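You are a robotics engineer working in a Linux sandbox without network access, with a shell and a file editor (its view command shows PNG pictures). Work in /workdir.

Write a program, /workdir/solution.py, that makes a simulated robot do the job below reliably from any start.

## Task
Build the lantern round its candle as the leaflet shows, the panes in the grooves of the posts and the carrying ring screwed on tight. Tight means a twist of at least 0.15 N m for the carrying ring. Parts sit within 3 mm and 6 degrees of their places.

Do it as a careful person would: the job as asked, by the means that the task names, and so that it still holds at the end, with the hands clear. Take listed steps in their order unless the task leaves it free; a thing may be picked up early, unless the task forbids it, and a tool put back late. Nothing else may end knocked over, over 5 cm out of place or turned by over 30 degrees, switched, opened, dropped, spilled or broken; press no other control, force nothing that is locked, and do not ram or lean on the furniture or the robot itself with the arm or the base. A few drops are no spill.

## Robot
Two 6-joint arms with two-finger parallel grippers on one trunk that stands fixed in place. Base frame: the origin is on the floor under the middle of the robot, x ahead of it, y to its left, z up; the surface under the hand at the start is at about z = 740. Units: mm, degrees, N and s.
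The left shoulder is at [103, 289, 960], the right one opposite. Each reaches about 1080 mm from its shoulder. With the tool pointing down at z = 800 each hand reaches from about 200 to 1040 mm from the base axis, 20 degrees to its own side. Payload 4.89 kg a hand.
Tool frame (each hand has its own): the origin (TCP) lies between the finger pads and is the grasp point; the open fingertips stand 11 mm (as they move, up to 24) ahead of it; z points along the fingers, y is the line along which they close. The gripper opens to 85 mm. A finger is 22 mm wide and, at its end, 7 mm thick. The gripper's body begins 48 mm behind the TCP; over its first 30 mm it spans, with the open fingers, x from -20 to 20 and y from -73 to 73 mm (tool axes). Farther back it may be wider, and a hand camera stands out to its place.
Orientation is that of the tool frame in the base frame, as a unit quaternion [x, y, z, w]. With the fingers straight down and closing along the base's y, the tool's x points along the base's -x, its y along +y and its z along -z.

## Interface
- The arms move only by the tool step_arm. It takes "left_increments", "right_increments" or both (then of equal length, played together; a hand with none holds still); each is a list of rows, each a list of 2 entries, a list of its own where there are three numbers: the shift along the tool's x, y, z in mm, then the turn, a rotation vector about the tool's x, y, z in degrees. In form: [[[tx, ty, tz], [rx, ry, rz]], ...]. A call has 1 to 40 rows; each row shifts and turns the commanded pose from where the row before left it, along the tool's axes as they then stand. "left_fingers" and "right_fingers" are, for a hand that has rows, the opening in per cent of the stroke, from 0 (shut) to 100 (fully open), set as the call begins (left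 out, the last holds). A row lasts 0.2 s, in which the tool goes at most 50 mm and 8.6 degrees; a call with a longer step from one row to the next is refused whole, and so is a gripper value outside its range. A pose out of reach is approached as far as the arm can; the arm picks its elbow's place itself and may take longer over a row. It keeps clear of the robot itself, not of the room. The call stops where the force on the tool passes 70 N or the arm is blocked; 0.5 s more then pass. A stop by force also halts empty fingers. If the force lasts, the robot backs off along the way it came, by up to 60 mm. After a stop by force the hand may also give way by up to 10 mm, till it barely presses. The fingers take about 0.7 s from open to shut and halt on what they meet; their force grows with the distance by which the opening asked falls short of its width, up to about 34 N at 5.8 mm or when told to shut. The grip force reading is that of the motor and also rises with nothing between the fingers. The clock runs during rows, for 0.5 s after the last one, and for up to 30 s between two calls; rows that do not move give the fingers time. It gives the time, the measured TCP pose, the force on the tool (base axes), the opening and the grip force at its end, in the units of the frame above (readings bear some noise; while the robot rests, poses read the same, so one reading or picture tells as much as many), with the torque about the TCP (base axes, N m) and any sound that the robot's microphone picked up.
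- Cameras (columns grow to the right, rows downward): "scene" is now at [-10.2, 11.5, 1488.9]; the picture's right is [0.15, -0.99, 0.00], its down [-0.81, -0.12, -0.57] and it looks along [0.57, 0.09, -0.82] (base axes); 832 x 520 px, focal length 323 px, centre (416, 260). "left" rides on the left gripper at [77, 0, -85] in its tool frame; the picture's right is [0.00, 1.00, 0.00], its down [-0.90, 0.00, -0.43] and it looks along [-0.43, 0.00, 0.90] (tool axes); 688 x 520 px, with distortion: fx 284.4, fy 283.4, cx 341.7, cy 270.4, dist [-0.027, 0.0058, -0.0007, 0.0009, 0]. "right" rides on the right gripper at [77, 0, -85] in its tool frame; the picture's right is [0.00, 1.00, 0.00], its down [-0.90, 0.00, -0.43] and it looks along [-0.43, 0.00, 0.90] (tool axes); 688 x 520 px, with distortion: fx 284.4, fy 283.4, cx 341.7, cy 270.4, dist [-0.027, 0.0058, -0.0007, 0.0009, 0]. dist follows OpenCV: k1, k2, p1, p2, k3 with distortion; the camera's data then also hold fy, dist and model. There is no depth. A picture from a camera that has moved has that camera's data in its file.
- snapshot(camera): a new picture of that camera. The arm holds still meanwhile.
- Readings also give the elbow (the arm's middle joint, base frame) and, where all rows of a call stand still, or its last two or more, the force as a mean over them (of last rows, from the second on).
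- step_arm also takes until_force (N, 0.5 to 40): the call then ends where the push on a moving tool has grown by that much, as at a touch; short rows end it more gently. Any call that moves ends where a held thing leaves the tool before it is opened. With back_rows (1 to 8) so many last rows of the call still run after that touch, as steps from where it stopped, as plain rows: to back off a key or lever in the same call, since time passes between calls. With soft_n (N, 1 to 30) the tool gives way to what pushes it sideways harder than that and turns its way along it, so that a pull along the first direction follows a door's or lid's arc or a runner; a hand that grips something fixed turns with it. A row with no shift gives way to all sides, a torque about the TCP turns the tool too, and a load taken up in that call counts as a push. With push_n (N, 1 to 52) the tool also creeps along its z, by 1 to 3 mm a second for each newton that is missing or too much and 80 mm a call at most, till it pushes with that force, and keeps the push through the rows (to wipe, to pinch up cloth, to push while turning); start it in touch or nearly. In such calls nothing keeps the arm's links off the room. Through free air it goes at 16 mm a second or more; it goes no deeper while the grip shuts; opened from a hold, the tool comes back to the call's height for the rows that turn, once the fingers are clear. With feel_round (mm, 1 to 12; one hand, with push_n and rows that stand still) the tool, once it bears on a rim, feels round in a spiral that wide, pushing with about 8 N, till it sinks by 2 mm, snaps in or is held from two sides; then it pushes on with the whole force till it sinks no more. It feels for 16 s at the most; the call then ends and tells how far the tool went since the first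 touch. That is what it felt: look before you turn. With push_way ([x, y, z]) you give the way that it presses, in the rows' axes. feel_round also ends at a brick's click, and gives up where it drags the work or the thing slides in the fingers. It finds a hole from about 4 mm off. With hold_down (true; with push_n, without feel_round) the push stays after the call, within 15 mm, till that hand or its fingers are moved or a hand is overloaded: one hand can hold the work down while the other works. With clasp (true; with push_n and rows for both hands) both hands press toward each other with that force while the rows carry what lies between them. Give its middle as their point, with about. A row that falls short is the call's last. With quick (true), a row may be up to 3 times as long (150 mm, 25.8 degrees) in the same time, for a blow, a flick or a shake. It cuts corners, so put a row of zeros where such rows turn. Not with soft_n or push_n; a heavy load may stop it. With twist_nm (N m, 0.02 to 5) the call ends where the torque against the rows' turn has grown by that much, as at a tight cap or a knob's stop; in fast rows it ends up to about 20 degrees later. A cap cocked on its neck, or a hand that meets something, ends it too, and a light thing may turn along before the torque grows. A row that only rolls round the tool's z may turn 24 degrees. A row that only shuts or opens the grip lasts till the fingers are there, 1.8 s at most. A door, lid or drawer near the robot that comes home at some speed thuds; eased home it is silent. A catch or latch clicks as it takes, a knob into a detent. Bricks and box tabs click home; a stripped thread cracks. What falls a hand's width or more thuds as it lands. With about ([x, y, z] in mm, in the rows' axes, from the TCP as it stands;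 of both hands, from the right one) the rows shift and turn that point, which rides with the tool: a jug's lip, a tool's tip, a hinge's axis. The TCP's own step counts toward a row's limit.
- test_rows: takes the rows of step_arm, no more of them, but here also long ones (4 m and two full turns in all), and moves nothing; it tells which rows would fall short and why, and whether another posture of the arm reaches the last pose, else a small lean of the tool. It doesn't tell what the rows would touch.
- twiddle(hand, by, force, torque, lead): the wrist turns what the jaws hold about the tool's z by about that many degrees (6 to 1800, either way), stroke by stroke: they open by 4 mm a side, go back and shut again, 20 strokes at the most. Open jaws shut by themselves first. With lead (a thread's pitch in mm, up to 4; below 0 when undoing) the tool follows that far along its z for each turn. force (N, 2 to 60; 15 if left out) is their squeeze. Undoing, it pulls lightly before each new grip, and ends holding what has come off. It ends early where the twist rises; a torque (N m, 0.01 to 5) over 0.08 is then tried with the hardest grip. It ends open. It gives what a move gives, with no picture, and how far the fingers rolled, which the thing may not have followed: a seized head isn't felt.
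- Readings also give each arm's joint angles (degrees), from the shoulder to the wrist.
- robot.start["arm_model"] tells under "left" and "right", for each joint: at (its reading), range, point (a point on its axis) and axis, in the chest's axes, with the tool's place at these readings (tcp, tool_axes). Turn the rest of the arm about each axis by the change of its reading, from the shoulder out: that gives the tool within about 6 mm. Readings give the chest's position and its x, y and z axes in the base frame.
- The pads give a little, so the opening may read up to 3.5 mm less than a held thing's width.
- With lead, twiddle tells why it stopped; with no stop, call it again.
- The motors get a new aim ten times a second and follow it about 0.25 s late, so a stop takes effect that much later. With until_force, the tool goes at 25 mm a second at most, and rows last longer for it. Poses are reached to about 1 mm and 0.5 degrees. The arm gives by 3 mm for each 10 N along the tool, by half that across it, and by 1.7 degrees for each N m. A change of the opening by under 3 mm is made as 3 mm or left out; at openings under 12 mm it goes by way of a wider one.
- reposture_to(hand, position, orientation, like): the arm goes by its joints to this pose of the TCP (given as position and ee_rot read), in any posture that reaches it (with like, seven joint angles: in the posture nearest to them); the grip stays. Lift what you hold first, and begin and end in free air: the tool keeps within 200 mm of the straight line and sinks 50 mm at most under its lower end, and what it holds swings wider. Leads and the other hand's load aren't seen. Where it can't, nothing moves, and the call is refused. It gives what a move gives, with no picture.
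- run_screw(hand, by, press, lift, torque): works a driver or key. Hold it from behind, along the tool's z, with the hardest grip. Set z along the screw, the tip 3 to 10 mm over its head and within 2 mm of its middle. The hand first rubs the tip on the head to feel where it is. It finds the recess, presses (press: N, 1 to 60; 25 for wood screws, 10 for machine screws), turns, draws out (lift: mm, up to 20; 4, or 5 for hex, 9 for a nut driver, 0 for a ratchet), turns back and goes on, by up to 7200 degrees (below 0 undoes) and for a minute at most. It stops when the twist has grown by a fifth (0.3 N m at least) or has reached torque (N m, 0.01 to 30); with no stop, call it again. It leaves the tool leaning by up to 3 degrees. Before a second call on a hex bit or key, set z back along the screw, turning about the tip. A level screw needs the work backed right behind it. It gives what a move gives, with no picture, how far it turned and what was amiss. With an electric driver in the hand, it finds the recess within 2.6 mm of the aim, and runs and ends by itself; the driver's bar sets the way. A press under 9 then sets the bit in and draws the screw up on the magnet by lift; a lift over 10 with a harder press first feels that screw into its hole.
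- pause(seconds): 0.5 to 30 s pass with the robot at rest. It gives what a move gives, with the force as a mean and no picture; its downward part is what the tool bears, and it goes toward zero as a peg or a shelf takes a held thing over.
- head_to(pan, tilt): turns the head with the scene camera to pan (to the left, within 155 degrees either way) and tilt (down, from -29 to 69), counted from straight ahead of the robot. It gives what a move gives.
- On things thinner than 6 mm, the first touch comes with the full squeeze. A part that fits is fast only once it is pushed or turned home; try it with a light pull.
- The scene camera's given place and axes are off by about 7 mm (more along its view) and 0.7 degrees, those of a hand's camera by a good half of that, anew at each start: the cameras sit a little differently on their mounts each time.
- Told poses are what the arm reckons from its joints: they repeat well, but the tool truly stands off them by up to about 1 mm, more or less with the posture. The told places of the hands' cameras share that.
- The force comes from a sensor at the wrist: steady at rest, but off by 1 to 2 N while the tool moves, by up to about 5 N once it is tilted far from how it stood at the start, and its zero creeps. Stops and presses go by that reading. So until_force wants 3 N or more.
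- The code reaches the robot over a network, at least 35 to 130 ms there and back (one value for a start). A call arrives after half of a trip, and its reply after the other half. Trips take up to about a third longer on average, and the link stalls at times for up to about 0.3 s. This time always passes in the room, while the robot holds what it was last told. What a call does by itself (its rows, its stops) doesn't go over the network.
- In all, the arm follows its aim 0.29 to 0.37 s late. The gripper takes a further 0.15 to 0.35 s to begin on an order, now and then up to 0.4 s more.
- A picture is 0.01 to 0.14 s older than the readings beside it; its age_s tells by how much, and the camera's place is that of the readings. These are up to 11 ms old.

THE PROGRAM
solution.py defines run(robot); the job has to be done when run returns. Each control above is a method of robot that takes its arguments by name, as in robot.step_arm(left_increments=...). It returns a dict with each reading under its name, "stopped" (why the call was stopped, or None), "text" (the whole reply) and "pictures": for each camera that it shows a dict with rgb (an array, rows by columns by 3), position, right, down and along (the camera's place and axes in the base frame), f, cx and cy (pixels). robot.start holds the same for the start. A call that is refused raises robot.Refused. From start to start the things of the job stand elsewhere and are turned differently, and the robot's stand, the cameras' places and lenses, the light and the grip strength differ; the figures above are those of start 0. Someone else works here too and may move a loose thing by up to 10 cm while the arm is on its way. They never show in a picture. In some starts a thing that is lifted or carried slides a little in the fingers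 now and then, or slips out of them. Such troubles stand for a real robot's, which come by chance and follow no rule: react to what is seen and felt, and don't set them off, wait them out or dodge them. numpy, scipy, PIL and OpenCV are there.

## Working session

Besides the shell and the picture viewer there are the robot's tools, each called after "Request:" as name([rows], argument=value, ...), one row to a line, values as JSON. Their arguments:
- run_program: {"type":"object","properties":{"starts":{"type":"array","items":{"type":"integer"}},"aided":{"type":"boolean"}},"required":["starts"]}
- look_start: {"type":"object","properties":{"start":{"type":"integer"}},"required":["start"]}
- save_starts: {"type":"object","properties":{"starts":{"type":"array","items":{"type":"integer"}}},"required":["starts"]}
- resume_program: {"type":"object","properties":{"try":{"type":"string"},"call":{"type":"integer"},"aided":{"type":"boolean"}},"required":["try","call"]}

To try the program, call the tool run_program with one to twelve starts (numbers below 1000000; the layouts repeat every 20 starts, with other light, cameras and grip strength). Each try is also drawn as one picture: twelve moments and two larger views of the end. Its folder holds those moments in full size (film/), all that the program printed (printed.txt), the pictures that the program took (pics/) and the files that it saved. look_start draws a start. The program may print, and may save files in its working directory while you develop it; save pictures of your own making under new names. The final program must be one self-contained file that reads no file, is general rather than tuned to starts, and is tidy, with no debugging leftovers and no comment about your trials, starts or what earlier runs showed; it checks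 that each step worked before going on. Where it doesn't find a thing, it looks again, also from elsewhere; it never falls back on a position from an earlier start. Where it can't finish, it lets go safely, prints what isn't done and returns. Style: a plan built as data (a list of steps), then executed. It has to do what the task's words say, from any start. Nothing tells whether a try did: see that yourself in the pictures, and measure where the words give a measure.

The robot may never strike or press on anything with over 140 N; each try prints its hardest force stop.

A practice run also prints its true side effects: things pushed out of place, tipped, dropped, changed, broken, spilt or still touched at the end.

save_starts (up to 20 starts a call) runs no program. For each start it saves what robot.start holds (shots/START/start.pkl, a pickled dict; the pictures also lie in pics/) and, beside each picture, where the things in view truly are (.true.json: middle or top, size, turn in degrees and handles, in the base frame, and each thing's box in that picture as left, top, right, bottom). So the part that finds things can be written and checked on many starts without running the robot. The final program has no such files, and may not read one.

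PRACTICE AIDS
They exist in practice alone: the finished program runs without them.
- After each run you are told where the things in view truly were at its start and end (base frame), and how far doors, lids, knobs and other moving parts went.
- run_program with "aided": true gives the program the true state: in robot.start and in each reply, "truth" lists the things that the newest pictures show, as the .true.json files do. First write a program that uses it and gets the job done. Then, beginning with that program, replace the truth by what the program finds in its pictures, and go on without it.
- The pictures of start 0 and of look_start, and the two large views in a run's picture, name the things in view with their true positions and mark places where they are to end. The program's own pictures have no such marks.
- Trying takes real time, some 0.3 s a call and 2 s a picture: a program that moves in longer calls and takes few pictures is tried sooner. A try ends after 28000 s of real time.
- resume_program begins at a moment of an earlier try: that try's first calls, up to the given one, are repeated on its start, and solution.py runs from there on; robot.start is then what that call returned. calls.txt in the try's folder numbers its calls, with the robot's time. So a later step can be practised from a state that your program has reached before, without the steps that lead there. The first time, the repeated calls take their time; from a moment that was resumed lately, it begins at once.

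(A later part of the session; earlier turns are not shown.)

```bash
cd /workdir; cat src/e_bench.py; cat dev/rp.py dev/hook.py dev/inject.py dev/res.sh dev/ed.py
```

```text
# ---------------------------------------------------------------- the bench: what is where

class Bench:
    def __init__(self, robot):
        self.robot, self.readings = robot, robot.start
        self.arms = [Arm(self, 'left'), Arm(self, 'right')]
        self.head, self.wary = Camera(), False
        self.table = box((400, 1000), (-600, 600), (715, 740))    # rough, until it is measured
        self.base, self.leaflet = Thing('base', BASE), Thing('leaflet', LEAFLET)
        posts, panes = Thing('post holder', POST_HOLDER), Thing('pane holder', PANE_HOLDER)
        self.holders = {POST: posts, PANE: panes}
        self.things = [
            self.leaflet, posts, panes, self.base,
            Thing('roof', ROOF), Thing('candle', CANDLE), Thing('vent hood', HOOD),
            Thing('carrying ring', RING, KINDS[RING].rests[1]),
            *[Thing('post', POST, slot, support=posts, slack=SLOTTED[POST]) for slot in SLOTS[POST]],
            *[Thing('pane', PANE, slot, support=panes, slack=SLOTTED[PANE]) for slot in SLOTS[PANE]]]
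        for thing in self.things:
            thing.pose = shift(z=self.level) @ thing.pose

    def call(self, control, **arguments):
        try:
            reply = getattr(self.robot, control)(**arguments)
        except self.robot.Refused as refusal:
            raise Trouble(f'{control} was refused: {refusal}') from None
        if 'left_position' in reply:
            self.readings = reply
        return reply

    @property
    def level(self):
        return top(self.table)

    def known(self, *but):
        return [thing for thing in self.things if thing.found and thing not in but]

    def riders(self, thing):
        """What stands in or on a thing."""
        on_it = [other for other in self.things if other.support is thing]
        return on_it + [rider for other in on_it for rider in self.riders(other)]

    def obstacles(self, arm, ignore=()):
        """Boxes round all that the arm has to keep off, the room behind and beside the table included.

        The other arm, if ignored, counts as parked. While a part is lost, all low room counts as taken.
        """
        low, high = corners(self.table).min(0), corners(self.table).max(0)
        room = [shift(z=-1.5) @ self.table,
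                box((high[0] + 40, high[0] + 200), (-1500, 1500), (0, 2000)),
                box((-1500, 1500), (high[1] + 250, high[1] + 400), (0, 2000)),
                box((low[0], 1500), (-1500, low[1] - 100), (0, 950))]
        if self.wary:
            room += [shift(z=LITTER - 20) @ self.table, self.base.pose @ centred(150, 150, (0, 290))]
        things = [grown(thing.boxes, 12 if thing.shape is LEAFLET else 0)
                  for thing in self.known(arm.load, *ignore)]
        other = arm.other.body(arm.other.parking[0] if arm.other in ignore else arm.other.pose)
        return np.vstack([room, *things, grown(other, 8)])

    # ---- pictures

    def picture(self, arm=None):
        """A new picture from a hand's camera or from the head's."""
        name = arm.name if arm else 'scene'
        data = self.call('snapshot', camera=name)['pictures'][name]
        covers = []
        for each in self.arms:
            body = each.body(each.pose)
            covers += [grown(body[6:-1], 2.5)] if each is arm else [grown(body[:6], -13), grown(body[6:], 4)]
        return Picture(data, arm.camera if arm else self.head, np.vstack(covers), self.bare_table)

    def bare_table(self, eye):
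        spots = moved(self.table, np.c_[RANDOM.uniform(-0.93, 0.93, (3000, 2)), np.ones(3000)])
        for thing in self.known():
            spots = spots[~behind(grown(thing.boxes, 6), eye, spots)]
        return spots

    def viewpoint(self, arm, points, distance, yaw=None, lean=0, subject=(), keep_off=(), worker=None):
        """A tool pose near the one described from which the camera has the points in sight.

        What the other hand holds at the pose worker is not to be seen edge on.
        """
        yaw = heading(np.cross(arm.aim[:3, 1], UP)) if yaw is None else yaw
        options = list(itertools.product(range(-180, 180, 20), (-20, 0, 15, 30, 45, 60), (0, 30, 70, 120)))
        poses = np.array([shift(*points.mean(0)) @ turn(z=yaw + swing) @ DOWN @ turn(y=-tilt - 14)
                          @ shift(z=-distance - extra) @ turn(y=14) @ shift(*-CAMERA[:3, 3])
                          for swing, tilt, extra in options])
        costs = np.array([abs(swing) / 2 + 2 * abs(tilt - lean) + extra for swing, tilt, extra in options])
        costs += 0 if worker is None else 500 * edge_on(poses, worker)
        clear = np.flatnonzero(arm.room(poses, STROKE, keep_off=keep_off) > 22)
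        if not len(clear):
            raise Trouble(f'the {arm.name} hand finds no place to look from')
        covers = np.vstack([keep_off[0] if len(keep_off) else arm.other.body(arm.other.pose),
                            *[thing.boxes for thing in self.known(*subject)]])
        best = clear[np.argsort(costs[clear])[:40]]
        hidden = np.array([behind(covers, (pose @ CAMERA)[:3, 3], points).mean() for pose in poses[best]])
        return poses[best[np.argmin(costs[best] + 250 * hidden)]]

    def look(self, arm, thing, distance, yaw=None, lean=0):
        points = moved(thing.pose, thing.shape.skin[0][:40])
        arm.travel(self.viewpoint(arm, points, distance, yaw, lean, [thing]), STROKE)
        return self.picture(arm)

    # ---- finding and checking

    def move(self, thing, pose):
        """Notes a thing's new pose, and that of whatever it bears."""
        for rider in self.riders(thing):
            rider.pose = pose @ inverse(thing.pose) @ rider.pose
        thing.pose = pose

    def in_view(self, thing, pictures):
        """The share of a thing's near side that the best of the pictures should show."""
        at, normal, _ = (values[:150] for values in thing.shape.skin)
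        at, normal = moved(thing.pose, at), normal @ thing.pose[:3, :3].T
        return max(in_sight(picture, at[(normal * (picture.eye - at)).sum(1) > 0], self.known(thing)).mean()
                   for picture in pictures)

    def candidates(self, thing, pictures, rests, tumbled=False):
        """The poses in which the pictures may show a thing, with what it bears, each with its marks."""
        riders = self.riders(thing)
        shape = together(thing, riders) if riders else thing.shape
        others = self.known(thing, *riders)
        slack = TUMBLED if tumbled else PROPPED if shape is LEAFLET else STANDING
        search = Search(pictures, shape, others, self.table)
        for pose in search.tumbled(rests) if tumbled else search.at_rest(rests):
            trial = Thing(thing.name, shape, pose, slack=slack)
            trial.pose, marks = polish(pictures, trial, others, slack, trial.pivot)
            yield trial, marks

    def adopt(self, thing, trial):
        self.move(thing, least_turned(trial.pose @ thing.shape.alike, thing.pose))
        thing.slack, thing.support = trial.slack, trial.support
        for each in (thing, *self.riders(thing)):
            each.found = True

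    def confirm(self, thing, pictures, slack=None):
        """Measures a thing near its known pose; tells whether it is there."""
        pose, marks = measure(pictures, thing, self.known(thing), slack)
        if marks.worst > 0.5:
            self.move(thing, pose)
        return marks.worst > 0.5

    def locate(self, thing, pictures):
        """Measures a thing where it was, and if it shows badly there, looks for it all over the pictures."""
        pose, there = measure(pictures, thing, self.known(thing)) if thing.found else (None, Marks())
        trials = [(replace(thing, pose=pose), there)]
        if not thing.found or there.worst < 0.72 and not thing.support:
            found = self.candidates(thing, pictures, [shift(*-thing.pose[:2, 3], -self.level) @ thing.pose])
            trials += [(trial, marks) for trial, marks in found if marks.outline > there.outline]
        trial, marks = max(trials, key=lambda entry: entry[1].merit)
        if marks.worst > 0.48:
            self.adopt(thing, trial)
        return marks.worst > 0.48

    def review(self, pictures, *but):
        """Checks every loose thing that the pictures show well, and finds those that have moved."""
        for thing in self.known(*[arm.load for arm in self.arms], *but):
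            if not thing.support and self.in_view(thing, pictures) > 0.6:
                self.locate(thing, pictures)

    def homes(self, part):
        """The part as it would stand in each free slot of its holder."""
        holder = self.holders.get(part.shape)
        for slot in SLOTS.get(part.shape, ()):
            pose = holder.pose @ slot
            if all(length((other.pose @ shift(*other.foot) - pose)[:3, 3]) > 10 for other in self.riders(holder)):
                yield replace(part, pose=pose, support=holder, slack=SLOTTED[part.shape])

    def free_spots(self, part):
        """A few spots of the table with room round them, near the part but away from where it lies."""
        spots = moved(self.table, np.c_[RANDOM.uniform(-0.8, 0.8, (400, 2)), np.ones(400)])
        spots = nudge(np.pad(spots, ((0, 0), (0, 3))))
        room = clearance(spots[:, None] @ centred(2, 2, (0, 200)), np.vstack([each.boxes for each in self.known(part)]),
                         part.shape.radius + 110)
        way = length((spots[:, :3, 3] - part.middle)[:, :2])
        fine = (room > part.shape.radius + 10) & (way > 50) & (length(spots[:, :2, 3]) < 800)
        return spots[fine][np.argsort((way + np.abs(spots[:, 0, 3] - 480) - 8 * room)[fine])[:24:4]]

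    def tracks(self, part):
        """Straight ways to slide a part into the open, the short ones first. Each is a stack of shifts."""
        others = np.vstack([grown(each.boxes, 12 if each.shape is LEAFLET else 0) for each in self.known(part)])
        for far, way in itertools.product(range(40, 201, 20), circle(1, 0, 24)):
            steps = np.arange(0, far + 1, 10)
            track = np.array([shift(*step * way) for step in steps])
            gaps = clearance(track[:, None] @ part.boxes, others, 60)
            on_table = np.abs(moved(inverse(self.table), part.middle[None] + far * way)[0, :2]).max() < 0.85
            if on_table and gaps[-1] > 45 and (gaps > np.minimum(3, gaps[0] - 1 + steps / 10)).all():
                yield track

    def views(self, thing, points, distance, angles):
        """Pictures of the points from several sides, taken by the nearest free hand."""
        arm = min((arm for arm in self.arms if not arm.load), key=lambda arm: length(arm.shoulder - points.mean(0)))
        arm.other.park()
        pictures = []
        for yaw, lean in angles:
            arm.travel(self.viewpoint(arm, points, distance, yaw, lean, [thing]), STROKE)
            pictures.append(self.picture(arm))
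        return pictures

    def hunt(self, thing, hints=()):
        """Finds a lost thing: first round the spot where it last was, then anywhere on the table.

        Hints are places where it may have landed; one that is high up adds a floor that it may lie on.
        """
        rests = KINDS[thing.shape].rests if thing.shape in KINDS else [UPRIGHT]
        last = np.clip(moved(inverse(self.table), thing.middle[None]), (-0.8, -0.8, 4), (0.8, 0.8, 4))
        heights = [hint.pose[2, 3] - self.level for hint in hints]
        floors = [0, *[height for height in heights if height > 100]]
        near = self.views(thing, moved(self.table, last) + circle(70, 0, 12), 370, [(0, 0), (70, 30), (-70, 30)])
        for pictures in itertools.chain([near], ([picture] for picture in self.sweep())):
            others = self.known(thing, *self.riders(thing))
            trials = [(replace(hint, pose=pose), marks) for hint in (*hints, *self.homes(thing))
                      for pose, marks in [measure(pictures, hint, others)]]
            trials += self.candidates(thing, pictures, rests)
            if thing.shape in KINDS and max((marks.worst for _, marks in trials), default=0) < 0.75:
                for floor in floors:
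                    trials += self.candidates(thing, pictures, shift(z=floor) @ [*rests, UPRIGHT], tumbled=True)
            for trial, marks in sorted(trials, key=lambda entry: -entry[1].merit)[:2]:
                if marks.worst > 0.28 and self.inspect(thing, trial, pictures):
                    return
        raise Stuck(f'the {thing.name} is not found')

    def inspect(self, thing, trial, pictures):
        """Looks closely at what may be the thing, and adopts it if it is. Only this tells the hood's sides apart."""
        close = self.views(thing, moved(trial.pose, trial.shape.skin[0][:40]), 270, [(30, 15), (-60, 30)])
        others = self.known(thing, *self.riders(thing))
        fits = [measure(close + pictures, replace(trial, pose=trial.pose @ side), others)
                for side in (HOOD_SIDES if thing.shape is HOOD else [UPRIGHT])]
        trial.pose, marks = max(fits, key=lambda entry: entry[1].merit + 0.01 * entry[0][2, 2])
        if marks.worst > 0.5:
            self.adopt(thing, trial)
        return marks.worst > 0.5

    def sweep(self):
        """Pictures of the whole table: from the head, then from the hands, place by place."""
        for arm in self.arms:
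            arm.park()
        yield self.picture()
        for x, y in [(-0.4, -0.2), (-0.4, 0.3), (-0.5, -0.6), (0.3, 0.1), (-0.5, 0.7), (0.3, -0.5), (0.3, 0.6)]:
            yield from self.views(None, moved(self.table, np.array([[x, y, 1.0]])), 420, [(0, 0)])

    def measure_table(self, picture):
        green = cv2.morphologyEx((picture.materials[GREEN] > 0.6).astype(np.uint8), cv2.MORPH_OPEN, np.ones((7, 7)))
        _, labels, stats, _ = cv2.connectedComponentsWithStats(green)
        if len(stats) < 2:
            raise Trouble('the table is not seen')
        pixels = np.argwhere(labels == 1 + stats[1:, cv2.CC_STAT_AREA].argmax())[::5, ::-1]
        low, high = np.percentile(picture.on_level(pixels, self.level), (0.05, 99.95), axis=0)
        self.table = box((low[0] + 18, high[0]), (low[1], high[1]), (self.level - 25, self.level))

    def calibrate(self, arm):
        """Finds where a hand's camera truly sits, from views all round the base."""
        base, pictures = self.base, []
        arm.other.park()
        overview = self.look(arm, base, 400, 0)
        if not self.locate(base, [overview]):
            raise Trouble('the base is not where it was seen')
        for distance, yaw, lean in ((200, 0, 0), (200, -45, 30), (170, -100, 0), (290, -100, 30),
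                                    (170, 60, 30), (290, 110, 0)):
            pictures.append(self.look(arm, base, distance, yaw * arm.side, lean))
            if len(pictures) == 1:
                self.confirm(base, pictures, (4, 4, 5, 0.3, 0.3, 2))
            fit(pictures, [base], [Freedom(base, (4, 4, 2, 0.3, 0.3, 2), base.pose), Freedom(arm.camera, (4, 0.5))],
                self.known(), 9.0)
< truncated lines 267-269 >
...e], base, self.known()).worst for picture in pictures)[1] < 0.6:
            arm.camera.pose = np.eye(4)
            raise Trouble(f'the views of the base from the {arm.name} hand disagree')
        return base.pose, overview

    def survey(self):
        """Finds all things, and the true places of the cameras."""
        for arm in self.arms:
            arm.park()
        self.call('head_to', pan=0, tilt=55)
        scene = self.picture()
        self.measure_table(scene)
        missing = [thing for thing in self.things if not thing.support]
        for picture in itertools.chain([scene], self.sweep()):
            missing = [thing for thing in missing if not self.locate(thing, [picture])]
            if not missing:
                break
        if not self.base.found:
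            raise Trouble('the base is not found')
        places, overviews = zip(*[self.calibrate(arm) for arm in self.arms])
        middle = swept(*places, [0.5])[0]
        for arm, place in zip(self.arms, places):
            arm.camera.offset = shift(*(middle - place)[:3, 3])
            arm.aim = arm.camera.offset @ arm.aim
        rise = shift(z=middle[2, 3] - self.level)
        self.table = rise @ self.table
        for thing in self.known():
            thing.pose = rise @ thing.pose
        self.base.pose = middle
        self.review(overviews, self.base)
        sure = [thing for thing in self.known() if thing.shape in (BASE, ROOF, CANDLE, POST_HOLDER, HOOD)]
        for reach in (12.0, 3.0):
            fit([scene], sure, [Freedom(self.head, (7, 0.7))], self.known(), reach)
        self.measure_table(scene)
        for thing in self.known():
            if not thing.support and (thing.shape is LEAFLET or self.in_view(thing, overviews) <= 0.6):
                self.locate(thing, [scene])
"""Offline: rebuild the job at a call of a logged run."""
import os, pickle, glob, sys
os.environ['REPLAY']='1'
src=''.join(open(f).read() for f in sorted(glob.glob('/workdir/src/*.py')))+open('/workdir/dev/hook.py').read()
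exec(compile(src,'sol','exec'),globals())
def unpack(o):
    o=dict(o); o['pictures']={c:{**p,'rgb':cv2.imdecode(p['rgb'],cv2.IMREAD_UNCHANGED)} for c,p in (o.get('pictures') or {}).items()}; return o
class Fake:
    class Refused(Exception): pass
    def __init__(s,log,n):
        s.log,s.n=log,n; s.start=unpack(log[0][2])
    def __getattr__(s,name):
        def f(**k):
            s.n+=1; e=s.log[s.n]
            assert e[0]==name,(s.n,e[0],name)
            if e[2].get('truth'): G.truth=e[2]['truth']
            return unpack(e[2])
        return f
_L={}
def logof(run):
    if run not in _L: _L[run]=pickle.load(open(f'/workdir/runs/{run}/log.pkl','rb'))
    return _L[run]
def at(run,n):
    """job as it was just before call n+1"""
    log,states=logof(run)
    job=Job(Fake(log,n)); restore(job,states[n]); G.job=None
    job.bench.readings=next(e[2] for e in log[n::-1] if isinstance(e[2],dict) and 'left_position' in e[2])
    return job
def snaps(run): return [(i,e[1]) for i,e in enumerate(logof(run)[0]) if e[0]=='snapshot']
def pic(run,n,job=None):
    j=at(run,n-1); cam=logof(run)[0][n][1]
    arm={'left':j.bench.arms[0],'right':j.bench.arms[1]}.get(cam)
    return j.bench.picture(arm)
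def overlay(p,things,others=(),crop=None,scale=2,reach=None,gain=1.0):
    im=np.clip(p.rgb*gain,0,255).astype(np.uint8)
    if crop is None:
        px=np.vstack([p.project(moved(t.pose,t.shape.points)) for t in things]); lo=np.maximum(px.min(0)-15,0).astype(int); hi=np.minimum(px.max(0)+15,im.shape[1::-1]).astype(int); crop=(*lo,*hi)
    x0,y0,x1,y1=crop; im=cv2.resize(im[y0:y1,x0:x1],None,fx=scale,fy=scale,interpolation=cv2.INTER_CUBIC)
    for t in things:
        e=visible_edges(p,t,others)
        for q,o in zip(p.project(e[0]),e[3]):
            cv2.circle(im,tuple((((q-(x0,y0))+0.5)*scale-0.5).round().astype(int).tolist()),1,(255,0,0) if o else (0,255,255),-1)
    return im
def grid(ims,name,cols=None):
    cols=cols or len(ims); rows=[]
    for k in range(0,len(ims),cols):
        r=ims[k:k+cols]; h=max(i.shape[0] for i in r); rows.append(np.hstack([np.pad(i,((0,h-i.shape[0]),(0,4),(0,0))) for i in r]))
    w=max(r.shape[1] for r in rows); cv2.imwrite(f'/workdir/tmp/{name}.png',np.vstack([np.pad(r,((0,4),(0,w-r.shape[1]),(0,0))) for r in rows])[...,::-1])
def why(arm,pose,opening=None):
    b=arm.bench
    body=arm.body(pose[None],opening,arm.carried())[0]
    names=['table','wall','left','right']+['w1','w2']*b.wary+[t.name for t in b.known(arm.load) for _ in t.shape.boxes]+['other%d'%i for i in range(16)]
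    obs=b.obstacles(arm)
    g=separations(body,obs)
    i,j=np.unravel_index(g.argmin(),g.shape)
    return f'easy {arm.posture(pose)[0]} roll {arm.posture(pose)[1]:.0f} gap {g.min():.1f} box {i} {names[j]}'


# ======== development hooks ========
import pickle, time, traceback, functools, os
np.set_printoptions(suppress=True, precision=1, linewidth=220)
TN={'battery candle':CANDLE,'corner post':POST,'framed pane':PANE,'lantern roof':ROOF,'vent hood':HOOD,'carrying ring':RING,'pane holder':PANE_HOLDER,'post holder':POST_HOLDER,'leaflet':LEAFLET,'lantern base':BASE}
class G: n=0; t=0; truth=[]; job=None; log=[]; states={}; depth=0
_print=print
def print(*a,**k):
    if not str(a[0] if a else '').startswith(('Trouble:','Not done')): _print(*a,**k)
def P(*a):
    line=f'[{G.n:3d} {G.t:5.0f}] '+' '.join(map(str,a))
    if os.environ.get('REPLAY') or str(a[0])[:2] in ('!!','en','BA','RE','##') or getattr(G,'loud',0): print(line[:170],flush=True)
    if not os.environ.get('REPLAY'): open('dev.txt','a').write(line+'\n')
def six(p): return np.r_[p[:3,3],rotation_vector(p)]
def tr(thing):
    T=[t for t in G.truth if TN[t['name']] is thing.shape]
    if not T: return ''
    t=min(T,key=lambda t:length(thing.middle-t['centre'])); return f" true {t['centre']} tilt {t['tilt']} d={thing.middle-t['centre']}"
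class Rec:
    def __init__(s,r): s._r=r; s.start=r.start; s.Refused=r.Refused; G.log.append(('start',None,pack(r.start)))
    def __getattr__(s,name):
        def f(**k):
            G.n+=1
            try: o=getattr(s._r,name)(**k)
            except s.Refused as e: G.log.append((name,None,str(e))); P('REFUSED',e); raise
            if o.get('truth'): G.truth=o['truth']
            G.t=o.get('time_s',G.t); G.log.append((name,k.get('camera'),pack(o),k))
            if o.get('stopped') and 'as much as was asked' not in o['stopped']: P('STOP',o['stopped'][:110])
            if o.get('sound') or o.get('sounds'): P('SOUND',o.get('sound') or o.get('sounds'))
            return o
        return f
def pack(o):
    o=dict(o); o['pictures']={c:{**p,'rgb':cv2.imencode('.png',np.asarray(p['rgb']))[1]} for c,p in (o.get('pictures') or {}).items()}; return o
def wrap(cls,name,before=None,after=None):
    f=getattr(cls,name)
    @functools.wraps(f)
    def g(*a,**k):
        if before:
            m=before(*a,**k)
            if m: P(m)
        try: r=f(*a,**k)
        except Trouble as e:
            if not getattr(e,'shown',0): e.shown=1; P(f'!! {name}: {type(e).__name__} {e}')
            raise
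        if after:
            m=after(r,*a,**k)
            if m: P(m)
        return r
    setattr(cls,name,g)
_agree=agreement
def agreement(pictures,thing,others):
    G.agree=_agree(pictures,thing,others); return G.agree
G.agree=Marks(); G.marks=[]
_measure=measure
def measure(pictures,thing,others,*a,**k):
    r=_measure(pictures,thing,others,*a,**k); G.agree=r[1]; G.marks.append(r[1]); return r
MK=lambda m: f'{m.colours:.2f}/{m.outline:.2f}/{m.clarity:.2f}'
AG=lambda: MK(G.agree)
def state(job):
    b=job.bench; ix=lambda t: None if t is None else b.things.index(t)
    return dict(table=b.table,head=vars(b.head).copy(),things=[(t.pose,t.found,ix(t.support),t.slack) for t in b.things],arms=[dict(aim=a.aim,cam=vars(a.camera).copy(),load=ix(a.load),hold=a.hold,w=a.held_width) for a in b.arms],placed={PLAN.index(s):ix(t) for s,t in job.placed.items()},wary=b.wary,carry=(c:=job.hands.carry) and (b.arms.index(c.arm),ix(c.part),vars(c.grip).copy(),c.goal))
def restore(job,s):
    b=job.bench; th=lambda i: None if i is None else b.things[i]
    b.table=s['table']; vars(b.head).update(s['head'])
    for t,(p,f,u,k) in zip(b.things,s['things']): t.pose,t.found,t.support,t.slack=p,f,th(u),k
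    for a,d in zip(b.arms,s['arms']): a.aim=d['aim']; vars(a.camera).update(d['cam']); a.load=th(d['load']); a.hold=d['hold']; a.held_width=d['w']
    c=s.get('carry'); job.hands.carry=c and Carry(b.arms[c[0]],th(c[1]),Grip(**c[2]),c[3]); b.wary=s.get('wary',False)
    job.placed={PLAN[k]:th(i) for k,i in s['placed'].items()}
def _b_call(b,control,**k):
    if G.job: G.states[G.n]=state(G.job)
wrap(Bench,'call',_b_call)
_init=Job.__init__
def _ji(s,robot): _init(s,robot); G.job=s
Job.__init__=_ji
wrap(Bench,'locate',before=lambda b,t,pics: setattr(G,'was',t.middle),after=lambda r,b,t,pics,*a,**k: f'locate {t.name} {r} {len(pics)}p {t.middle} z.z={t.pose[2,2]:.2f}{tr(t)}' if (G.n>8 and length(G.was-t.middle)>5 or not r) else None)
_cand=Bench.candidates
def _c2(b,t,pics,rests,tumbled=False):
    r=list(_cand(b,t,pics,rests,tumbled))
    if G.n>8: P(f' cand {t.name} {len(pics)}p tumbled={tumbled}',' | '.join(f'{MK(m)} {x.middle.round()} {x.pose[2,2]:.2f}' for x,m in sorted(r,key=lambda e:-e[1].merit)[:2]))
    return r
Bench.candidates=_c2
wrap(Bench,'hunt',before=lambda b,t,*a: f'hunt {t.name} from {t.middle}',after=lambda r,b,t,*a: f'## hunted {t.name} {AG()} {t.middle} z.z={t.pose[2,2]:.2f} in {t.support and t.support.name}{tr(t)}')
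wrap(Bench,'confirm',after=lambda r,b,t,pics,*a,**k: f'confirm {t.name} NO {AG()} {t.middle}{tr(t)}' if not r else f'confirm {t.name} weak {AG()}' if G.agree.worst<.62 else None)
wrap(Bench,'calibrate',after=lambda r,b,a: f'cal {a.name} {np.round(six(a.camera.pose),2)} base {six(r[0])}')
wrap(Bench,'survey',after=lambda r,b: f'survey head {six(b.head.pose)} table {corners(b.table).min(0)} {corners(b.table).max(0)} leaflet {six(b.things[0].pose)}')
wrap(Job,'do',before=lambda j,s: f'== {s.title}')
wrap(Hands,'sight',after=lambda r,j,t,pics: f'sight {MK(G.marks[-1])} {t.middle} tilt {angle(t.pose[:3,2],UP):.1f}{tr(t)}')
wrap(Hands,'grasp',before=lambda j,c: f'take {c.arm.name} {c.part.name} cost {c.grip.cost:.0f} tool tilt {angle((c.part.pose@c.grip.pose)[:3,2],-UP):.0f}',after=lambda r,j,c: f'held {c.arm.opening} F {c.arm.reading("grip_force")} {six(c.arm.hold@c.grip.pose)}')
_fit=fit
def fit(pictures,things,freedoms,*a,**k):
    _fit(pictures,things,freedoms,*a,**k); G.fitted=things[-1].pose; G.pics=pictures
def _rel(arm,pose,g):
    t=arm.load; d=inverse(arm.pose)@pose; return np.r_[(moved(d,t.foot[None])-moved(g,t.foot[None]))[0],rotation_vector(d@inverse(g))]
wrap(Hands,'measure_load',after=lambda r,j,arm,pics,g,*x: f'in hand seen {_rel(arm,G.fitted,g)} used {_rel(arm,arm.load.pose,g)[:3]} ag {MK(_agree(G.pics,replace(arm.load,pose=G.fitted),j.bench.known(arm.load)))}{tr(arm.load)}')
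def _mb(j,arm,seat): G.base=j.bench.base.pose
wrap(Job,'look_at_lantern',_mb,lambda r,j,arm,seat: f'BASE MOVED {six(j.bench.base.pose)}' if j.bench.base.pose is not G.base else None)
wrap(Arm,'feel',after=lambda r,a,goal,force,*x,**k: f'feel {"touch" if r else "free"} z {a.pose[2,3]:.1f} left {length(goal[:3,3]-a.pose[:3,3]):.1f} F {a.reading("wrist_force")}' if r or a.load else None)
wrap(Hands,'lower',after=lambda r,h,c,p,d,pr: None if r else f'miss {p}')
wrap(Hands,'sound',before=lambda h,c: setattr(G,'z',c.part.pose[2,3]),after=lambda r,h,c: f'sounded {c.part.pose[2,3]-G.z:.1f} tips {bottom(c.arm.pose@hand_boxes(c.grip.width))-h.bench.level-c.part.pose[2,3]+G.z:.1f}')
wrap(Hands,'slide',before=lambda h,t: f'## slide {t.name} {t.middle}',after=lambda r,h,t: f'## slid to {t.middle}')
wrap(Job,'straighten',before=lambda j,a: '## straighten')
wrap(Hands,'lay',before=lambda h,t,*a: f'lay {t.name}')
wrap(Hands,'hand_over',before=lambda h,t,*a: f'## hand over {t.name}')
wrap(Job,'check',after=lambda r,j,s,t,pics: f'check {r} {MK(G.marks[-2])} free {MK(G.marks[-1])}{tr(t)}')
wrap(Arm,'follow',after=lambda r,a,path,*x,**k: f'twist {a.reading("moment")[2]:.2f} roll {a.posture(a.pose)[1]:.0f} z {a.pose[2,3]:.1f} o {a.opening}' if k.get('rest')==2 or 'twist_nm' in k else None)
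for _c,_n in ((Arm,'travel'),(Arm,'park'),(Arm,'line'),(Job,'set_in'),(Job,'screw'),(Job,'fetch'),(Job,'watch'),(Job,'find_lost')): wrap(_c,_n)
_run=run
def run(robot):
    t0=time.time()
    try: (globals().get('dev_run') or _run)(Rec(robot))
    except Exception: traceback.print_exc(file=__import__('sys').stdout)
    finally:
        if not os.environ.get('REPLAY'): pickle.dump((G.log,G.states),open('log.pkl','wb'))
        P('end; placed',G.job and len(G.job.placed),'real',round(time.time()-t0),'cpu',round(time.process_time()))
def resumed(robot,run,n):
    import glob
    log,states=pickle.load(open(f'/workdir/runs/{run}/log.pkl','rb'))
    last=next(e[2] for e in log[n::-1] if isinstance(e[2],dict) and 'left_position' in e[2])
    robot.start={**log[0][2],**last}
    G.log[:]=log[:n+1]; G.states.update({k:v for k,v in states.items() if k<=n}); G.n=n
    job=Job(robot); restore(job,states[n]); return job
def execute(job):
    for step in PLAN:
        if step not in job.placed and not job.persist(job.do,step): break
    job.stand_down()
# forced drops for practising the recovery
_set_in=Job.set_in
def _inj(job,step,carry):
    rng=G.__dict__.get('rng') or np.random.default_rng(int(abs(job.bench.base.pose[:2,3].sum())*1000)); G.rng=rng
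    done=G.__dict__.get('injected') or {}; G.injected=done
    if done.get(step,0)<1 and rng.random()<CHANCE.get(carry.part.name,0):
        done[step]=1; arm=carry.arm
        path=arm.route(job.hover(carry)@inverse(arm.hold)); f=rng.uniform(0.1,1)
        arm.follow(path[:max(1,int(f*len(path)))])
        P(f'## DROP {carry.part.name} at {f:.2f} {carry.part.middle}')
        arm.play(np.array([arm.aim]*6),carry.grip.width+14)
        lost,arm.load=arm.load,None; lost.found=False
        raise Trouble('dropped')
    done[step]=1
    return _set_in(job,step,carry)
Job.set_in=_inj
#!/bin/bash
# build a program that goes on from any of RUN:CALL ..., chosen by the robot's time
cd /workdir; cat > tmp/res.py <<F
def dev_run(robot):
    def off(e):
        run,n=e.split(':'); return min(abs(float(l.split()[1])-robot.start['time_s']) for l in open(f'/workdir/runs/{run}/calls.txt') if l.split()[0]==n)
    run,n=min('$*'.split(),key=off).split(':'); P('## resume',run,n)
    execute(resumed(robot,run,int(n)))
F
dev/build.sh tmp/res.py
A,B,C,D,E_,F=['/workdir/src/'+n for n in ('a_geometry.py','b_models.py','c_vision.py','d_motion.py','e_bench.py','f_job.py')]
H='/workdir/dev/hook.py'
def sub(path, old, new):
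    s=open(path).read(); assert s.count(old)==1,(path,old[:60],s.count(old)); open(path,'w').write(s.replace(old,new))
def between(path, a, b, new):
    s=open(path).read(); i=s.index(a); j=s.index(b,i) if b else len(s); open(path,'w').write(s[:i]+new+s[j:])
```

```bash
cd /workdir; for r in 130 133 134; do echo == $r; cat runs/049_start$r/printed.txt; ls runs/049_start$r; ls runs/049_start$r/pics | wc -l; done; tail -75 runs/049_start133/calls.txt | cut -c1-170; ls runs/049_start133/pics | tail -30
```

```text
== 130
Trouble: the candle is not where it was seen
Trouble: the pane slipped out of the fingers
Trouble: the pane is not found
Trouble: the pane is not found
Trouble: the pane slipped out of the fingers
Trouble: the pane is not found
Not done: slide the near pane down its grooves; slide the left pane down its grooves; set the roof on the posts; put the vent hood over the stud; screw the carrying ring on tight
calls.txt
film
film.png
pics
printed.txt
solution.py
378
== 133
Trouble: the post slipped out of the fingers
Trouble: the fingers do not shut on the post
Trouble: the fingers do not shut on the post
Trouble: the fingers do not shut on the post
Trouble: the post cannot be taken as it lies
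Trouble: the post cannot be taken as it lies
Not done: stand the near left post in its socket; slide the right pane down its grooves; slide the far pane down its grooves; slide the near pane down its grooves; slide the left pane down its grooves; set the roof on the posts; put the vent hood over the stud; screw the carrying ring on tight
calls.txt
film
film.png
pics
printed.txt
solution.py
110
== 134
Trouble: the post slipped out of the fingers
Trouble: the pane slipped out of the fingers
Trouble: the pane cannot be taken as it lies
Trouble: the pane cannot be taken as it lies
Trouble: the pane cannot be taken as it lies
Not done: slide the right pane down its grooves; slide the far pane down its grooves; slide the near pane down its grooves; slide the left pane down its grooves; set the roof on the posts; put the vent hood over the stud; screw the carrying ring on tight
calls.txt
film
film.png
pics
printed.txt
solution.py
124
108 265.1 s step_arm
109 271.1 s step_arm
110 272.4 s step_arm
111 275.6 s step_arm
112 279.3 s step_arm
113 279.4 s snapshot
114 279.6 s snapshot
115 283.6 s step_arm
116 286.2 s step_arm
117 287.6 s step_arm
118 290.1 s step_arm
119 291.7 s step_arm
120 293.0 s step_arm
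121 295.6 s step_arm
122 295.8 s snapshot
123 295.9 s snapshot
124 300.0 s step_arm
125 300.2 s snapshot
126 303.9 s step_arm
127 304.1 s snapshot
128 305.9 s step_arm
129 306.8 s step_arm
130 312.8 s step_arm
131 314.2 s step_arm
132 317.4 s step_arm
133 320.3 s step_arm
134 322.5 s step_arm
135 327.1 s step_arm
136 329.2 s step_arm
137 329.4 s snapshot
138 332.3 s step_arm
139 332.4 s snapshot
140 337.2 s step_arm
141 337.4 s snapshot
142 362.0 s step_arm
143 362.1 s snapshot
144 365.1 s step_arm
145 365.3 s snapshot
146 375.8 s step_arm
147 381.2 s step_arm
148 385.0 s step_arm
149 385.2 s snapshot
150 393.4 s step_arm
151 393.6 s snapshot
152 398.4 s step_arm
153 404.4 s step_arm
154 405.4 s step_arm
155 407.6 s step_arm
156 413.8 s step_arm
157 417.8 s step_arm
158 420.0 s step_arm
159 424.2 s step_arm
160 424.4 s snapshot
161 431.3 s step_arm
162 431.5 s snapshot
163 436.9 s step_arm
164 437.9 s step_arm
165 443.9 s step_arm
166 445.2 s step_arm
167 446.8 s step_arm
168 449.0 s step_arm
169 455.2 s step_arm
170 461.6 s step_arm
171 461.7 s snapshot
172 470.4 s step_arm
173 470.6 s snapshot
174 475.5 s step_arm
175 476.5 s step_arm
176 482.6 s step_arm
177 484.2 s step_arm
178 485.8 s step_arm
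179 488.0 s step_arm
180 494.2 s step_arm
181 527.9 s step_arm
182 532.6 s step_arm
150_left.json
150_left.png
151_right.json
151_right.png
153_left.json
153_left.png
156_left.json
156_left.png
167_left.json
167_left.png
169_left.json
169_left.png
172_left.json
172_left.png
175_left.json
175_left.png
177_left.json
177_left.png
182_left.json
182_left.png
184_left.json
184_left.png
194_left.json
194_left.png
197_left.json
197_left.png
207_left.json
207_left.png
209_left.json
209_left.png
```

```bash
cd /workdir; python3 - <<'E'
import cv2,numpy as np
r='runs/049_start133/pics/'
ims=[cv2.imread(r+n+'_left.png') for n in ('172','175','182','184','197','209')]
cv2.imwrite('tmp/a.png',np.vstack([np.hstack(ims[:3]),np.hstack(ims[3:])]))
E
cat runs/049_start133/pics/184_left.json; ls runs/049_start133/film
```

```text
{"position": [349.4, 139.0, 925.7], "right": [0.7329, 0.0891, 0.6745], "down": [-0.056, -0.9802, 0.1903], "along": [0.678, -0.1773, -0.7134], "f": 284.4, "cx": 341.7, "cy": 270.4, "fy": 283.4, "dist": [-0.027, 0.0058, -0.0007, 0.0009, 0], "model": "radial", "age_s": 0.102}00_0s.png
01_24s.png
02_47s.png
03_71s.png
04_129s.png
05_152s.png
06_192s.png
07_227s.png
08_286s.png
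09_362s.png
10_431s.png
11_533s.png
```

View /workdir/tmp/a.png

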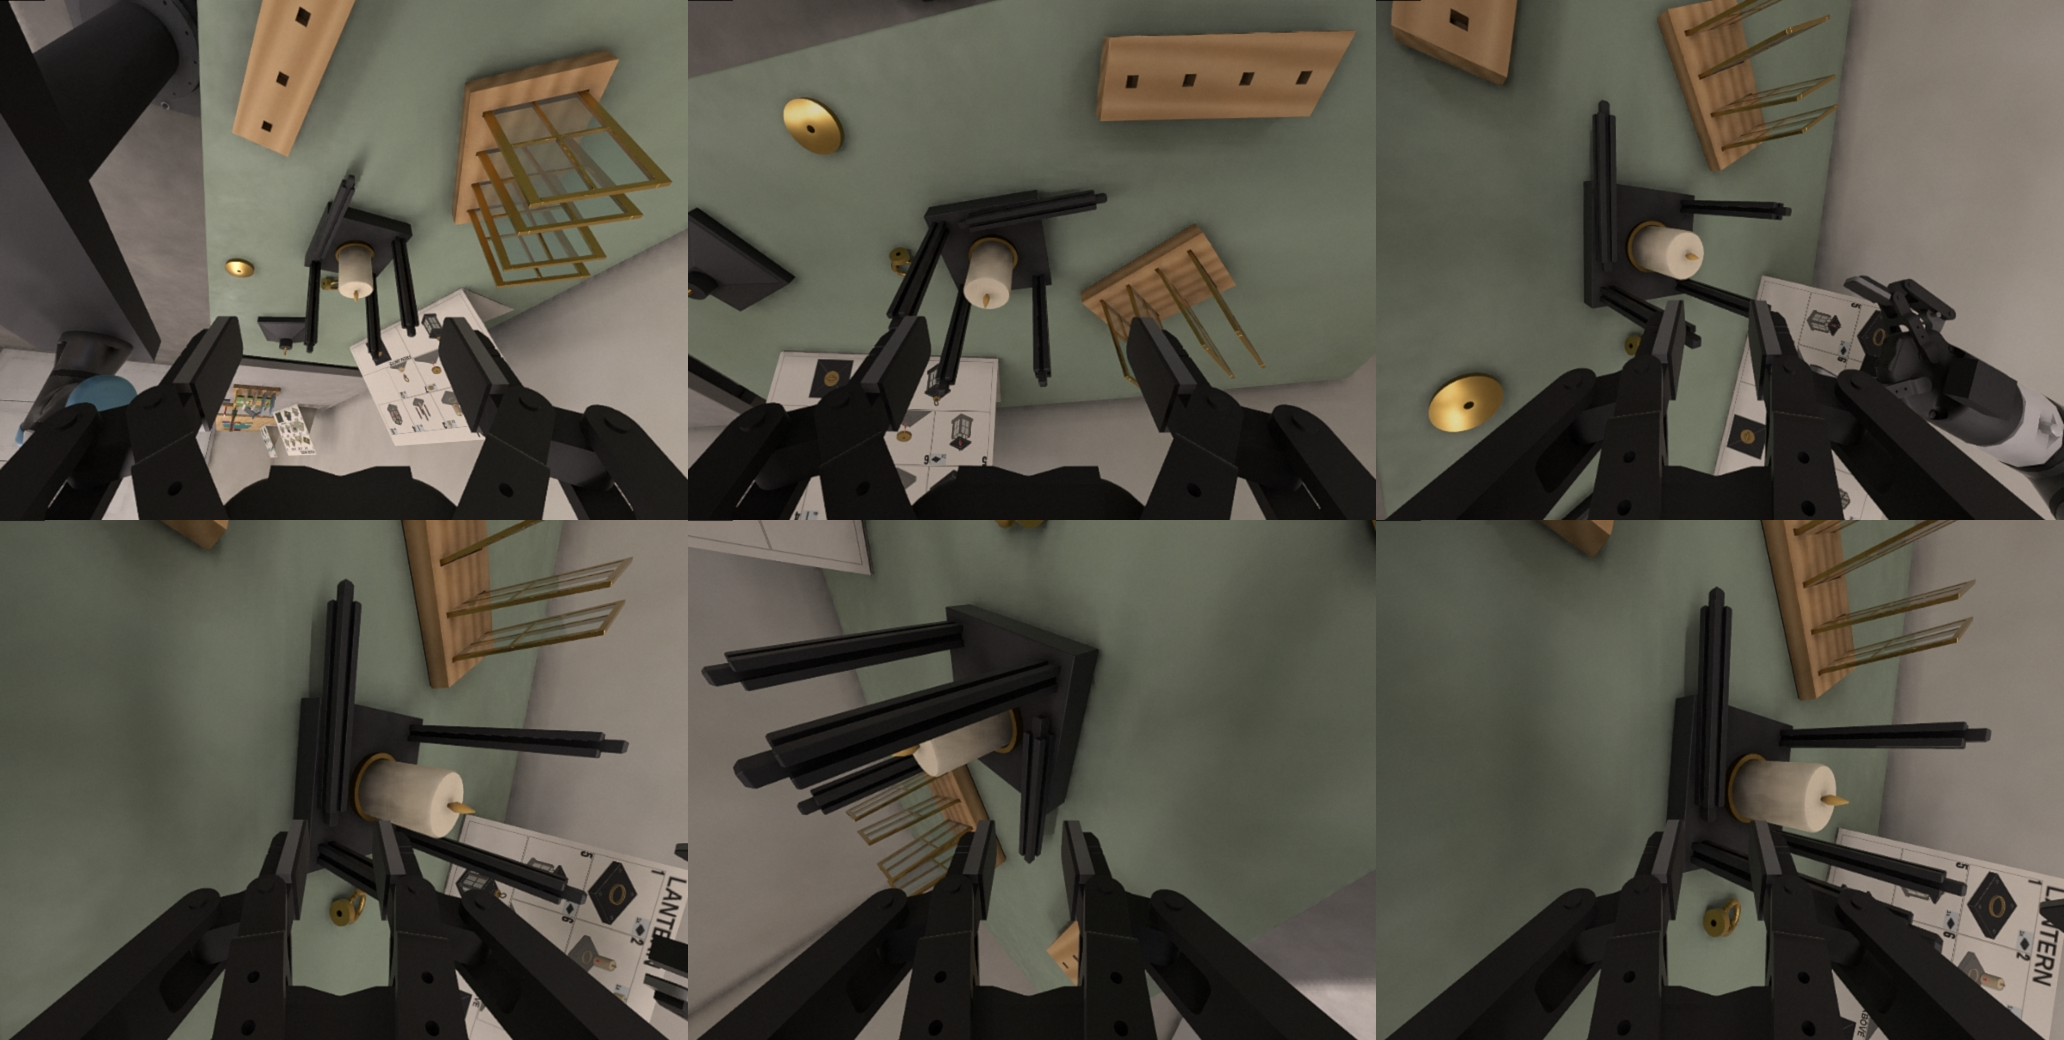

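```bash
cd /workdir; for d in runs/0[2-5]*; do if grep -q "DROP" $d/printed.txt 2>/dev/null; then continue; fi; if grep -q "resume" $d/printed.txt 2>/dev/null; then continue; fi; s=$(grep -o "the [a-z ]* slipped" $d/printed.txt | sed 's/the //;s/ slipped//' | tr '\n' ','); e=$(grep -o -E "The lantern is built|Not done|end; placed [0-9]*" $d/printed.txt | tr '\n' ' '); echo "$(basename $d) | $s | $e"; done | awk -F'|' '{n++; if ($2!~/^ *$/) print} END{print n" runs"}'
```

```text
025_start6 | carrying ring,carrying ring, | end; placed 12 
025_start9 | post,post, | end; placed 1 
026_start18 | carrying ring, | end; placed 11 
027_start16 | vent hood, | The lantern is built end; placed 12 
028_start23 | post, | The lantern is built end; placed 12 
028_start26 | post,post, | end; placed 2 
028_start27 | roof, | end; placed 9 
028_start31 | carrying ring, | The lantern is built end; placed 12 
028_start34 | roof,carrying ring,carrying ring, | end; placed 11 
031_start49 | carrying ring, | The lantern is built end; placed 12 
031_start54 | candle, | The lantern is built end; placed 12 
032_start22 | carrying ring, | The lantern is built end; placed 12 
032_start55 | candle, | The lantern is built end; placed 12 
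032_start56 | roof, | The lantern is built end; placed 12 
037_start100 | carrying ring, | Not done 
037_start106 | post, | Not done 
037_start107 | carrying ring, | The lantern is built 
037_start109 | pane, | The lantern is built 
038_start109 | pane,carrying ring, | The lantern is built end; placed 12 
043_start72 | post,pane, | end; placed 7 
048_start116 | vent hood, | The lantern is built end; placed 12 
049_start125 | vent hood,carrying ring, | The lantern is built 
049_start127 | vent hood, | The lantern is built 
049_start130 | pane,pane, | Not done 
049_start133 | post, | Not done 
049_start134 | post,pane, | Not done 
050_start130 | carrying ring,carrying ring, | The lantern is built end; placed 12 
050_start134 | carrying ring,carrying ring,carrying ring,carrying ring, | The lantern is built end; placed 12 
126 runs
```

```bash
cd /workdir; ls runs/049_start134/pics | tail -32 | grep png | tr '\n' ' '; echo; ls runs/049_start130/pics | grep png | sed -n '60,110p' | tr '\n' ' '; echo; sed -n '120,140p' runs/049_start133/calls.txt; grep -n "" runs/050_start133/dev.txt | sed -n '30,70p' | cut -c1-150
```

```text
171_right.png 181_left.png 182_right.png 184_left.png 186_left.png 193_left.png 194_right.png 203_left.png 204_right.png 208_left.png 210_left.png 219_left.png 221_left.png 223_left.png 226_left.png 228_left.png 
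220_left.png 221_right.png 223_left.png 225_left.png 233_left.png 234_right.png 245_left.png 247_right.png 251_left.png 253_left.png 262_left.png 264_left.png 266_left.png 269_left.png 271_left.png 273_left.png 275_left.png 278_scene.png 280_left.png 282_left.png 285_left.png 287_left.png 290_right.png 294_left.png 296_left.png 298_left.png 300_left.png 303_left.png 305_left.png 307_left.png 309_left.png 312_left.png 315_right.png 318_left.png 321_left.png 323_left.png 325_left.png 327_left.png 329_left.png 331_left.png 334_left.png 336_left.png 338_left.png 341_right.png 345_left.png 347_left.png 349_left.png 351_left.png 353_left.png 355_left.png 358_left.png 
120 293.0 s step_arm
121 295.6 s step_arm
122 295.8 s snapshot
123 295.9 s snapshot
124 300.0 s step_arm
125 300.2 s snapshot
126 303.9 s step_arm
127 304.1 s snapshot
128 305.9 s step_arm
129 306.8 s step_arm
130 312.8 s step_arm
131 314.2 s step_arm
132 317.4 s step_arm
133 320.3 s step_arm
134 322.5 s step_arm
135 327.1 s step_arm
136 329.2 s step_arm
137 329.4 s snapshot
138 332.3 s step_arm
139 332.4 s snapshot
140 337.2 s step_arm
30:[ 73   186] feel free z 901.0 left 0.9 F [-0.7  0.  -0.6]
31:[ 75   190] feel free z 887.3 left 0.9 F [-0.7  0.1  0. ]
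32:[ 76   191] feel touch z 883.7 left 36.0 F [-0.6  0.5  0.2]
33:[ 80   195] check True 0.95/0.72/0.60 free 0.96/0.72/0.61 true [590.0, 49.0, 836.0] tilt 0 d=[-0.2 -0.   0.5]
34:[ 80   195] == stand the near right post in its socket
35:[ 82   206] take left post cost 0 tool tilt 0
36:[ 84   210] sight 0.91/0.91/0.42 [386.9 306.6 838.6] tilt 0.7 true [388.0, 308.0, 838.0] tilt 0 d=[-1.1 -1.4  0.6]
37:[ 86   214] sight 0.83/0.94/0.50 [387.5 307.1 838.6] tilt 0.3 true [388.0, 308.0, 838.0] tilt 0 d=[-0.5 -0.9  0.6]
38:[ 90   224] held 16.0 F 23.8 [0.5 0.  0.2 0.  0.1 0. ]
39:[ 94   232] in hand seen [ 0.5 -0.7  0.4  0.1  0.3 -0. ] used [ 0.1 -0.1  0.4] ag 0.95/0.82/0.69 true [490.0, 19.0, 886.0] tilt 0 d=[-0.3 -0.7  1.7
40:[ 96   238] feel free z 903.4 left 1.0 F [-1.1  0.5 -1. ]
41:[ 98   242] feel free z 889.9 left 0.5 F [-1.1  0.2  0.1]
42:[ 99   243] feel touch z 885.6 left 35.3 F [-0.7  0.2  0.6]
43:[103   247] check True 0.97/0.60/0.40 free 0.96/0.63/0.50 true [490.0, 49.0, 836.0] tilt 0 d=[-0.2  0.1  0.6]
44:[103   247] == stand the far left post in its socket
45:[103   247] take left post cost 0 tool tilt 0
46:[105   256] sight 0.88/0.93/0.45 [394.  354.2 838.6] tilt 0.5 true [394.0, 355.0, 838.0] tilt 0 d=[-0.  -0.8  0.6]
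47:[105   256]  cand pane holder 1p tumbled=False 0.81/0.54/0.35 [653. 311. 814.] 1.00 | 0.78/0.35/0.21 [661. 316. 814.] 1.00
48:[107   262] sight 0.81/0.93/0.48 [394.2 354.4 838.6] tilt 0.3 true [394.0, 355.0, 838.0] tilt 0 d=[ 0.2 -0.6  0.6]
49:[110   272] held 16.0 F 24.1 [-0.8  0.  -0.1  0.  -0.2  0. ]
50:[114   279] in hand seen [ 0.2 -0.6 -0.9 -0.1  0.4  0. ] used [ 0.  -0.1 -0.9] ag 0.97/0.93/0.83 true [590.0, 179.0, 888.0] tilt 0 d=[ 0.1 -0.3  1.
51:[116   285] feel free z 901.9 left 0.8 F [-0.7  0.3 -0.2]
52:[118   289] feel free z 888.3 left 0.6 F [-1.3  0.  -0.5]
53:[119   291] feel touch z 883.7 left 35.1 F [-0.9  0.1  0. ]
54:[123   295] check True 0.97/0.77/0.64 free 0.97/0.76/0.63 true [590.0, 149.0, 836.0] tilt 0 d=[-0.1 -0.   0.5]
55:[123   295] == stand the near left post in its socket
56:[123   295] take left post cost 0 tool tilt 0
57:[125   303] sight 0.92/0.95/0.64 [400.5 401.7 838.6] tilt 0.1 true [401.0, 403.0, 838.0] tilt 0 d=[-0.5 -1.3  0.6]
58:[127   307] sight 0.88/0.93/0.67 [400.  402.1 838.6] tilt 0.1 true [401.0, 403.0, 838.0] tilt 0 d=[-1.  -0.9  0.6]
59:[130   316] held 16.0 F 23.9 [ 0.2  0.  -0.  -0.  -0.1 -0. ]
60:[134   323] in hand seen [-0.9  0.1  0.3 -0.3  0.2 -0. ] used [-0.2  0.   0.4] ag 0.89/0.77/0.65 true [491.0, 179.0, 888.0] tilt 1 d=[-1.1 -0.4 -0.
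61:[136   330] feel free z 903.4 left 0.6 F [-0.8  0.1 -1.1]
62:[138   334] feel free z 889.6 left 0.6 F [ 0.4 -0.2 -1. ]
63:[139   335] feel touch z 883.4 left 33.4 F [-0.4  0.3  0.6]
64:[143   339] check True 0.90/0.69/0.43 free 0.90/0.69/0.44 true [490.0, 150.0, 836.0] tilt 0 d=[-0.1 -0.9  0.7]
65:[143   339] == slide the right pane down its grooves
66:[145   349] take left pane cost 0 tool tilt 0
67:[147   353] sight 0.62/0.82/0.41 [686.3 259.7 818. ] tilt 2.4 true [686.0, 260.0, 818.0] tilt 3 d=[ 0.3 -0.3  0. ]
68:[149   357] sight 0.77/0.83/0.51 [686.7 259.5 818. ] tilt 2.5 true [686.0, 260.0, 818.0] tilt 3 d=[ 0.7 -0.5  0. ]
69:[152   365] held 3.9 F 20.3 [-0.2  0.   1.1  0.  -0.2  0. ]
70:[156   375] in hand seen [ 0.5 -0.6 -0.5  0.   0.1 -0. ] used [ 0.1 -0.1 -0.5] ag 0.94/0.99/0.81 true [539.0, 19.0, 1029.0] tilt 0 d=[ 0.2 -0.6  0.
```

```bash
cd /workdir; grep -l "hunted pane" runs/*/dev.txt | while read f; do grep -H "hunted pane" $f | cut -c6-175; done | tail -50; ls tmp | tr '\n' ' '
```

```text
028_start24/dev.txt:[315   716] ## hunted pane 0.71/0.87/0.69 [621.1 319.7 764.4] z.z=0.00 in None true [621.0, 319.0, 766.0] tilt 90 d=[ 0.1  0.7 -1.6]
038_start109/dev.txt:[186   438] ## hunted pane 0.80/0.93/0.75 [505.5 262.5 815.8] z.z=0.72 in None true [507.0, 262.0, 815.0] tilt 44 d=[-1.5  0.5  0.8]
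041_start3/dev.txt:[ 56   145] ## hunted pane 0.83/0.99/0.83 [905.2  41.6 742.7] z.z=-0.00 in None true [905.0, 41.0, 742.0] tilt 90 d=[0.2 0.6 0.7]
042_start3/dev.txt:[ 57   152] ## hunted pane 0.82/0.99/0.82 [671.3 385.5 742.6] z.z=0.00 in None true [671.0, 385.0, 742.0] tilt 90 d=[0.3 0.5 0.6]
043_start72/dev.txt:[233   602] ## hunted pane 0.79/0.98/0.80 [331.6  21.7 742.8] z.z=-0.00 in None true [332.0, 21.0, 742.0] tilt 90 d=[-0.4  0.7  0.8]
043_start77/dev.txt:[192   442] ## hunted pane 0.92/0.92/0.78 [733.3  70.1 818.9] z.z=1.00 in pane holder true [733.0, 69.0, 818.0] tilt 4 d=[0.3 1.1 0.9]
044_start72/dev.txt:[251   677] ## hunted pane 0.68/0.95/0.76 [370.4  76.3 742.8] z.z=-0.00 in None true [370.0, 76.0, 742.0] tilt 90 d=[0.4 0.3 0.8]
a.png b.png c.png ch.py col.npy e.py e1.py e2.py e3.py final_a.py final_b.py m0.png m1.png q.py q2.py q3.py res.py s106.pkl slides.py src_v1 src_v2 src_v3 src_v4 src_v5 src_v6 src_v7 src_v8 src_v9 t1.py t2.py t3.py t4.py v.py v2.py v3.py v4.py v5.py v6.py v7.py wood.npy x.py 
```

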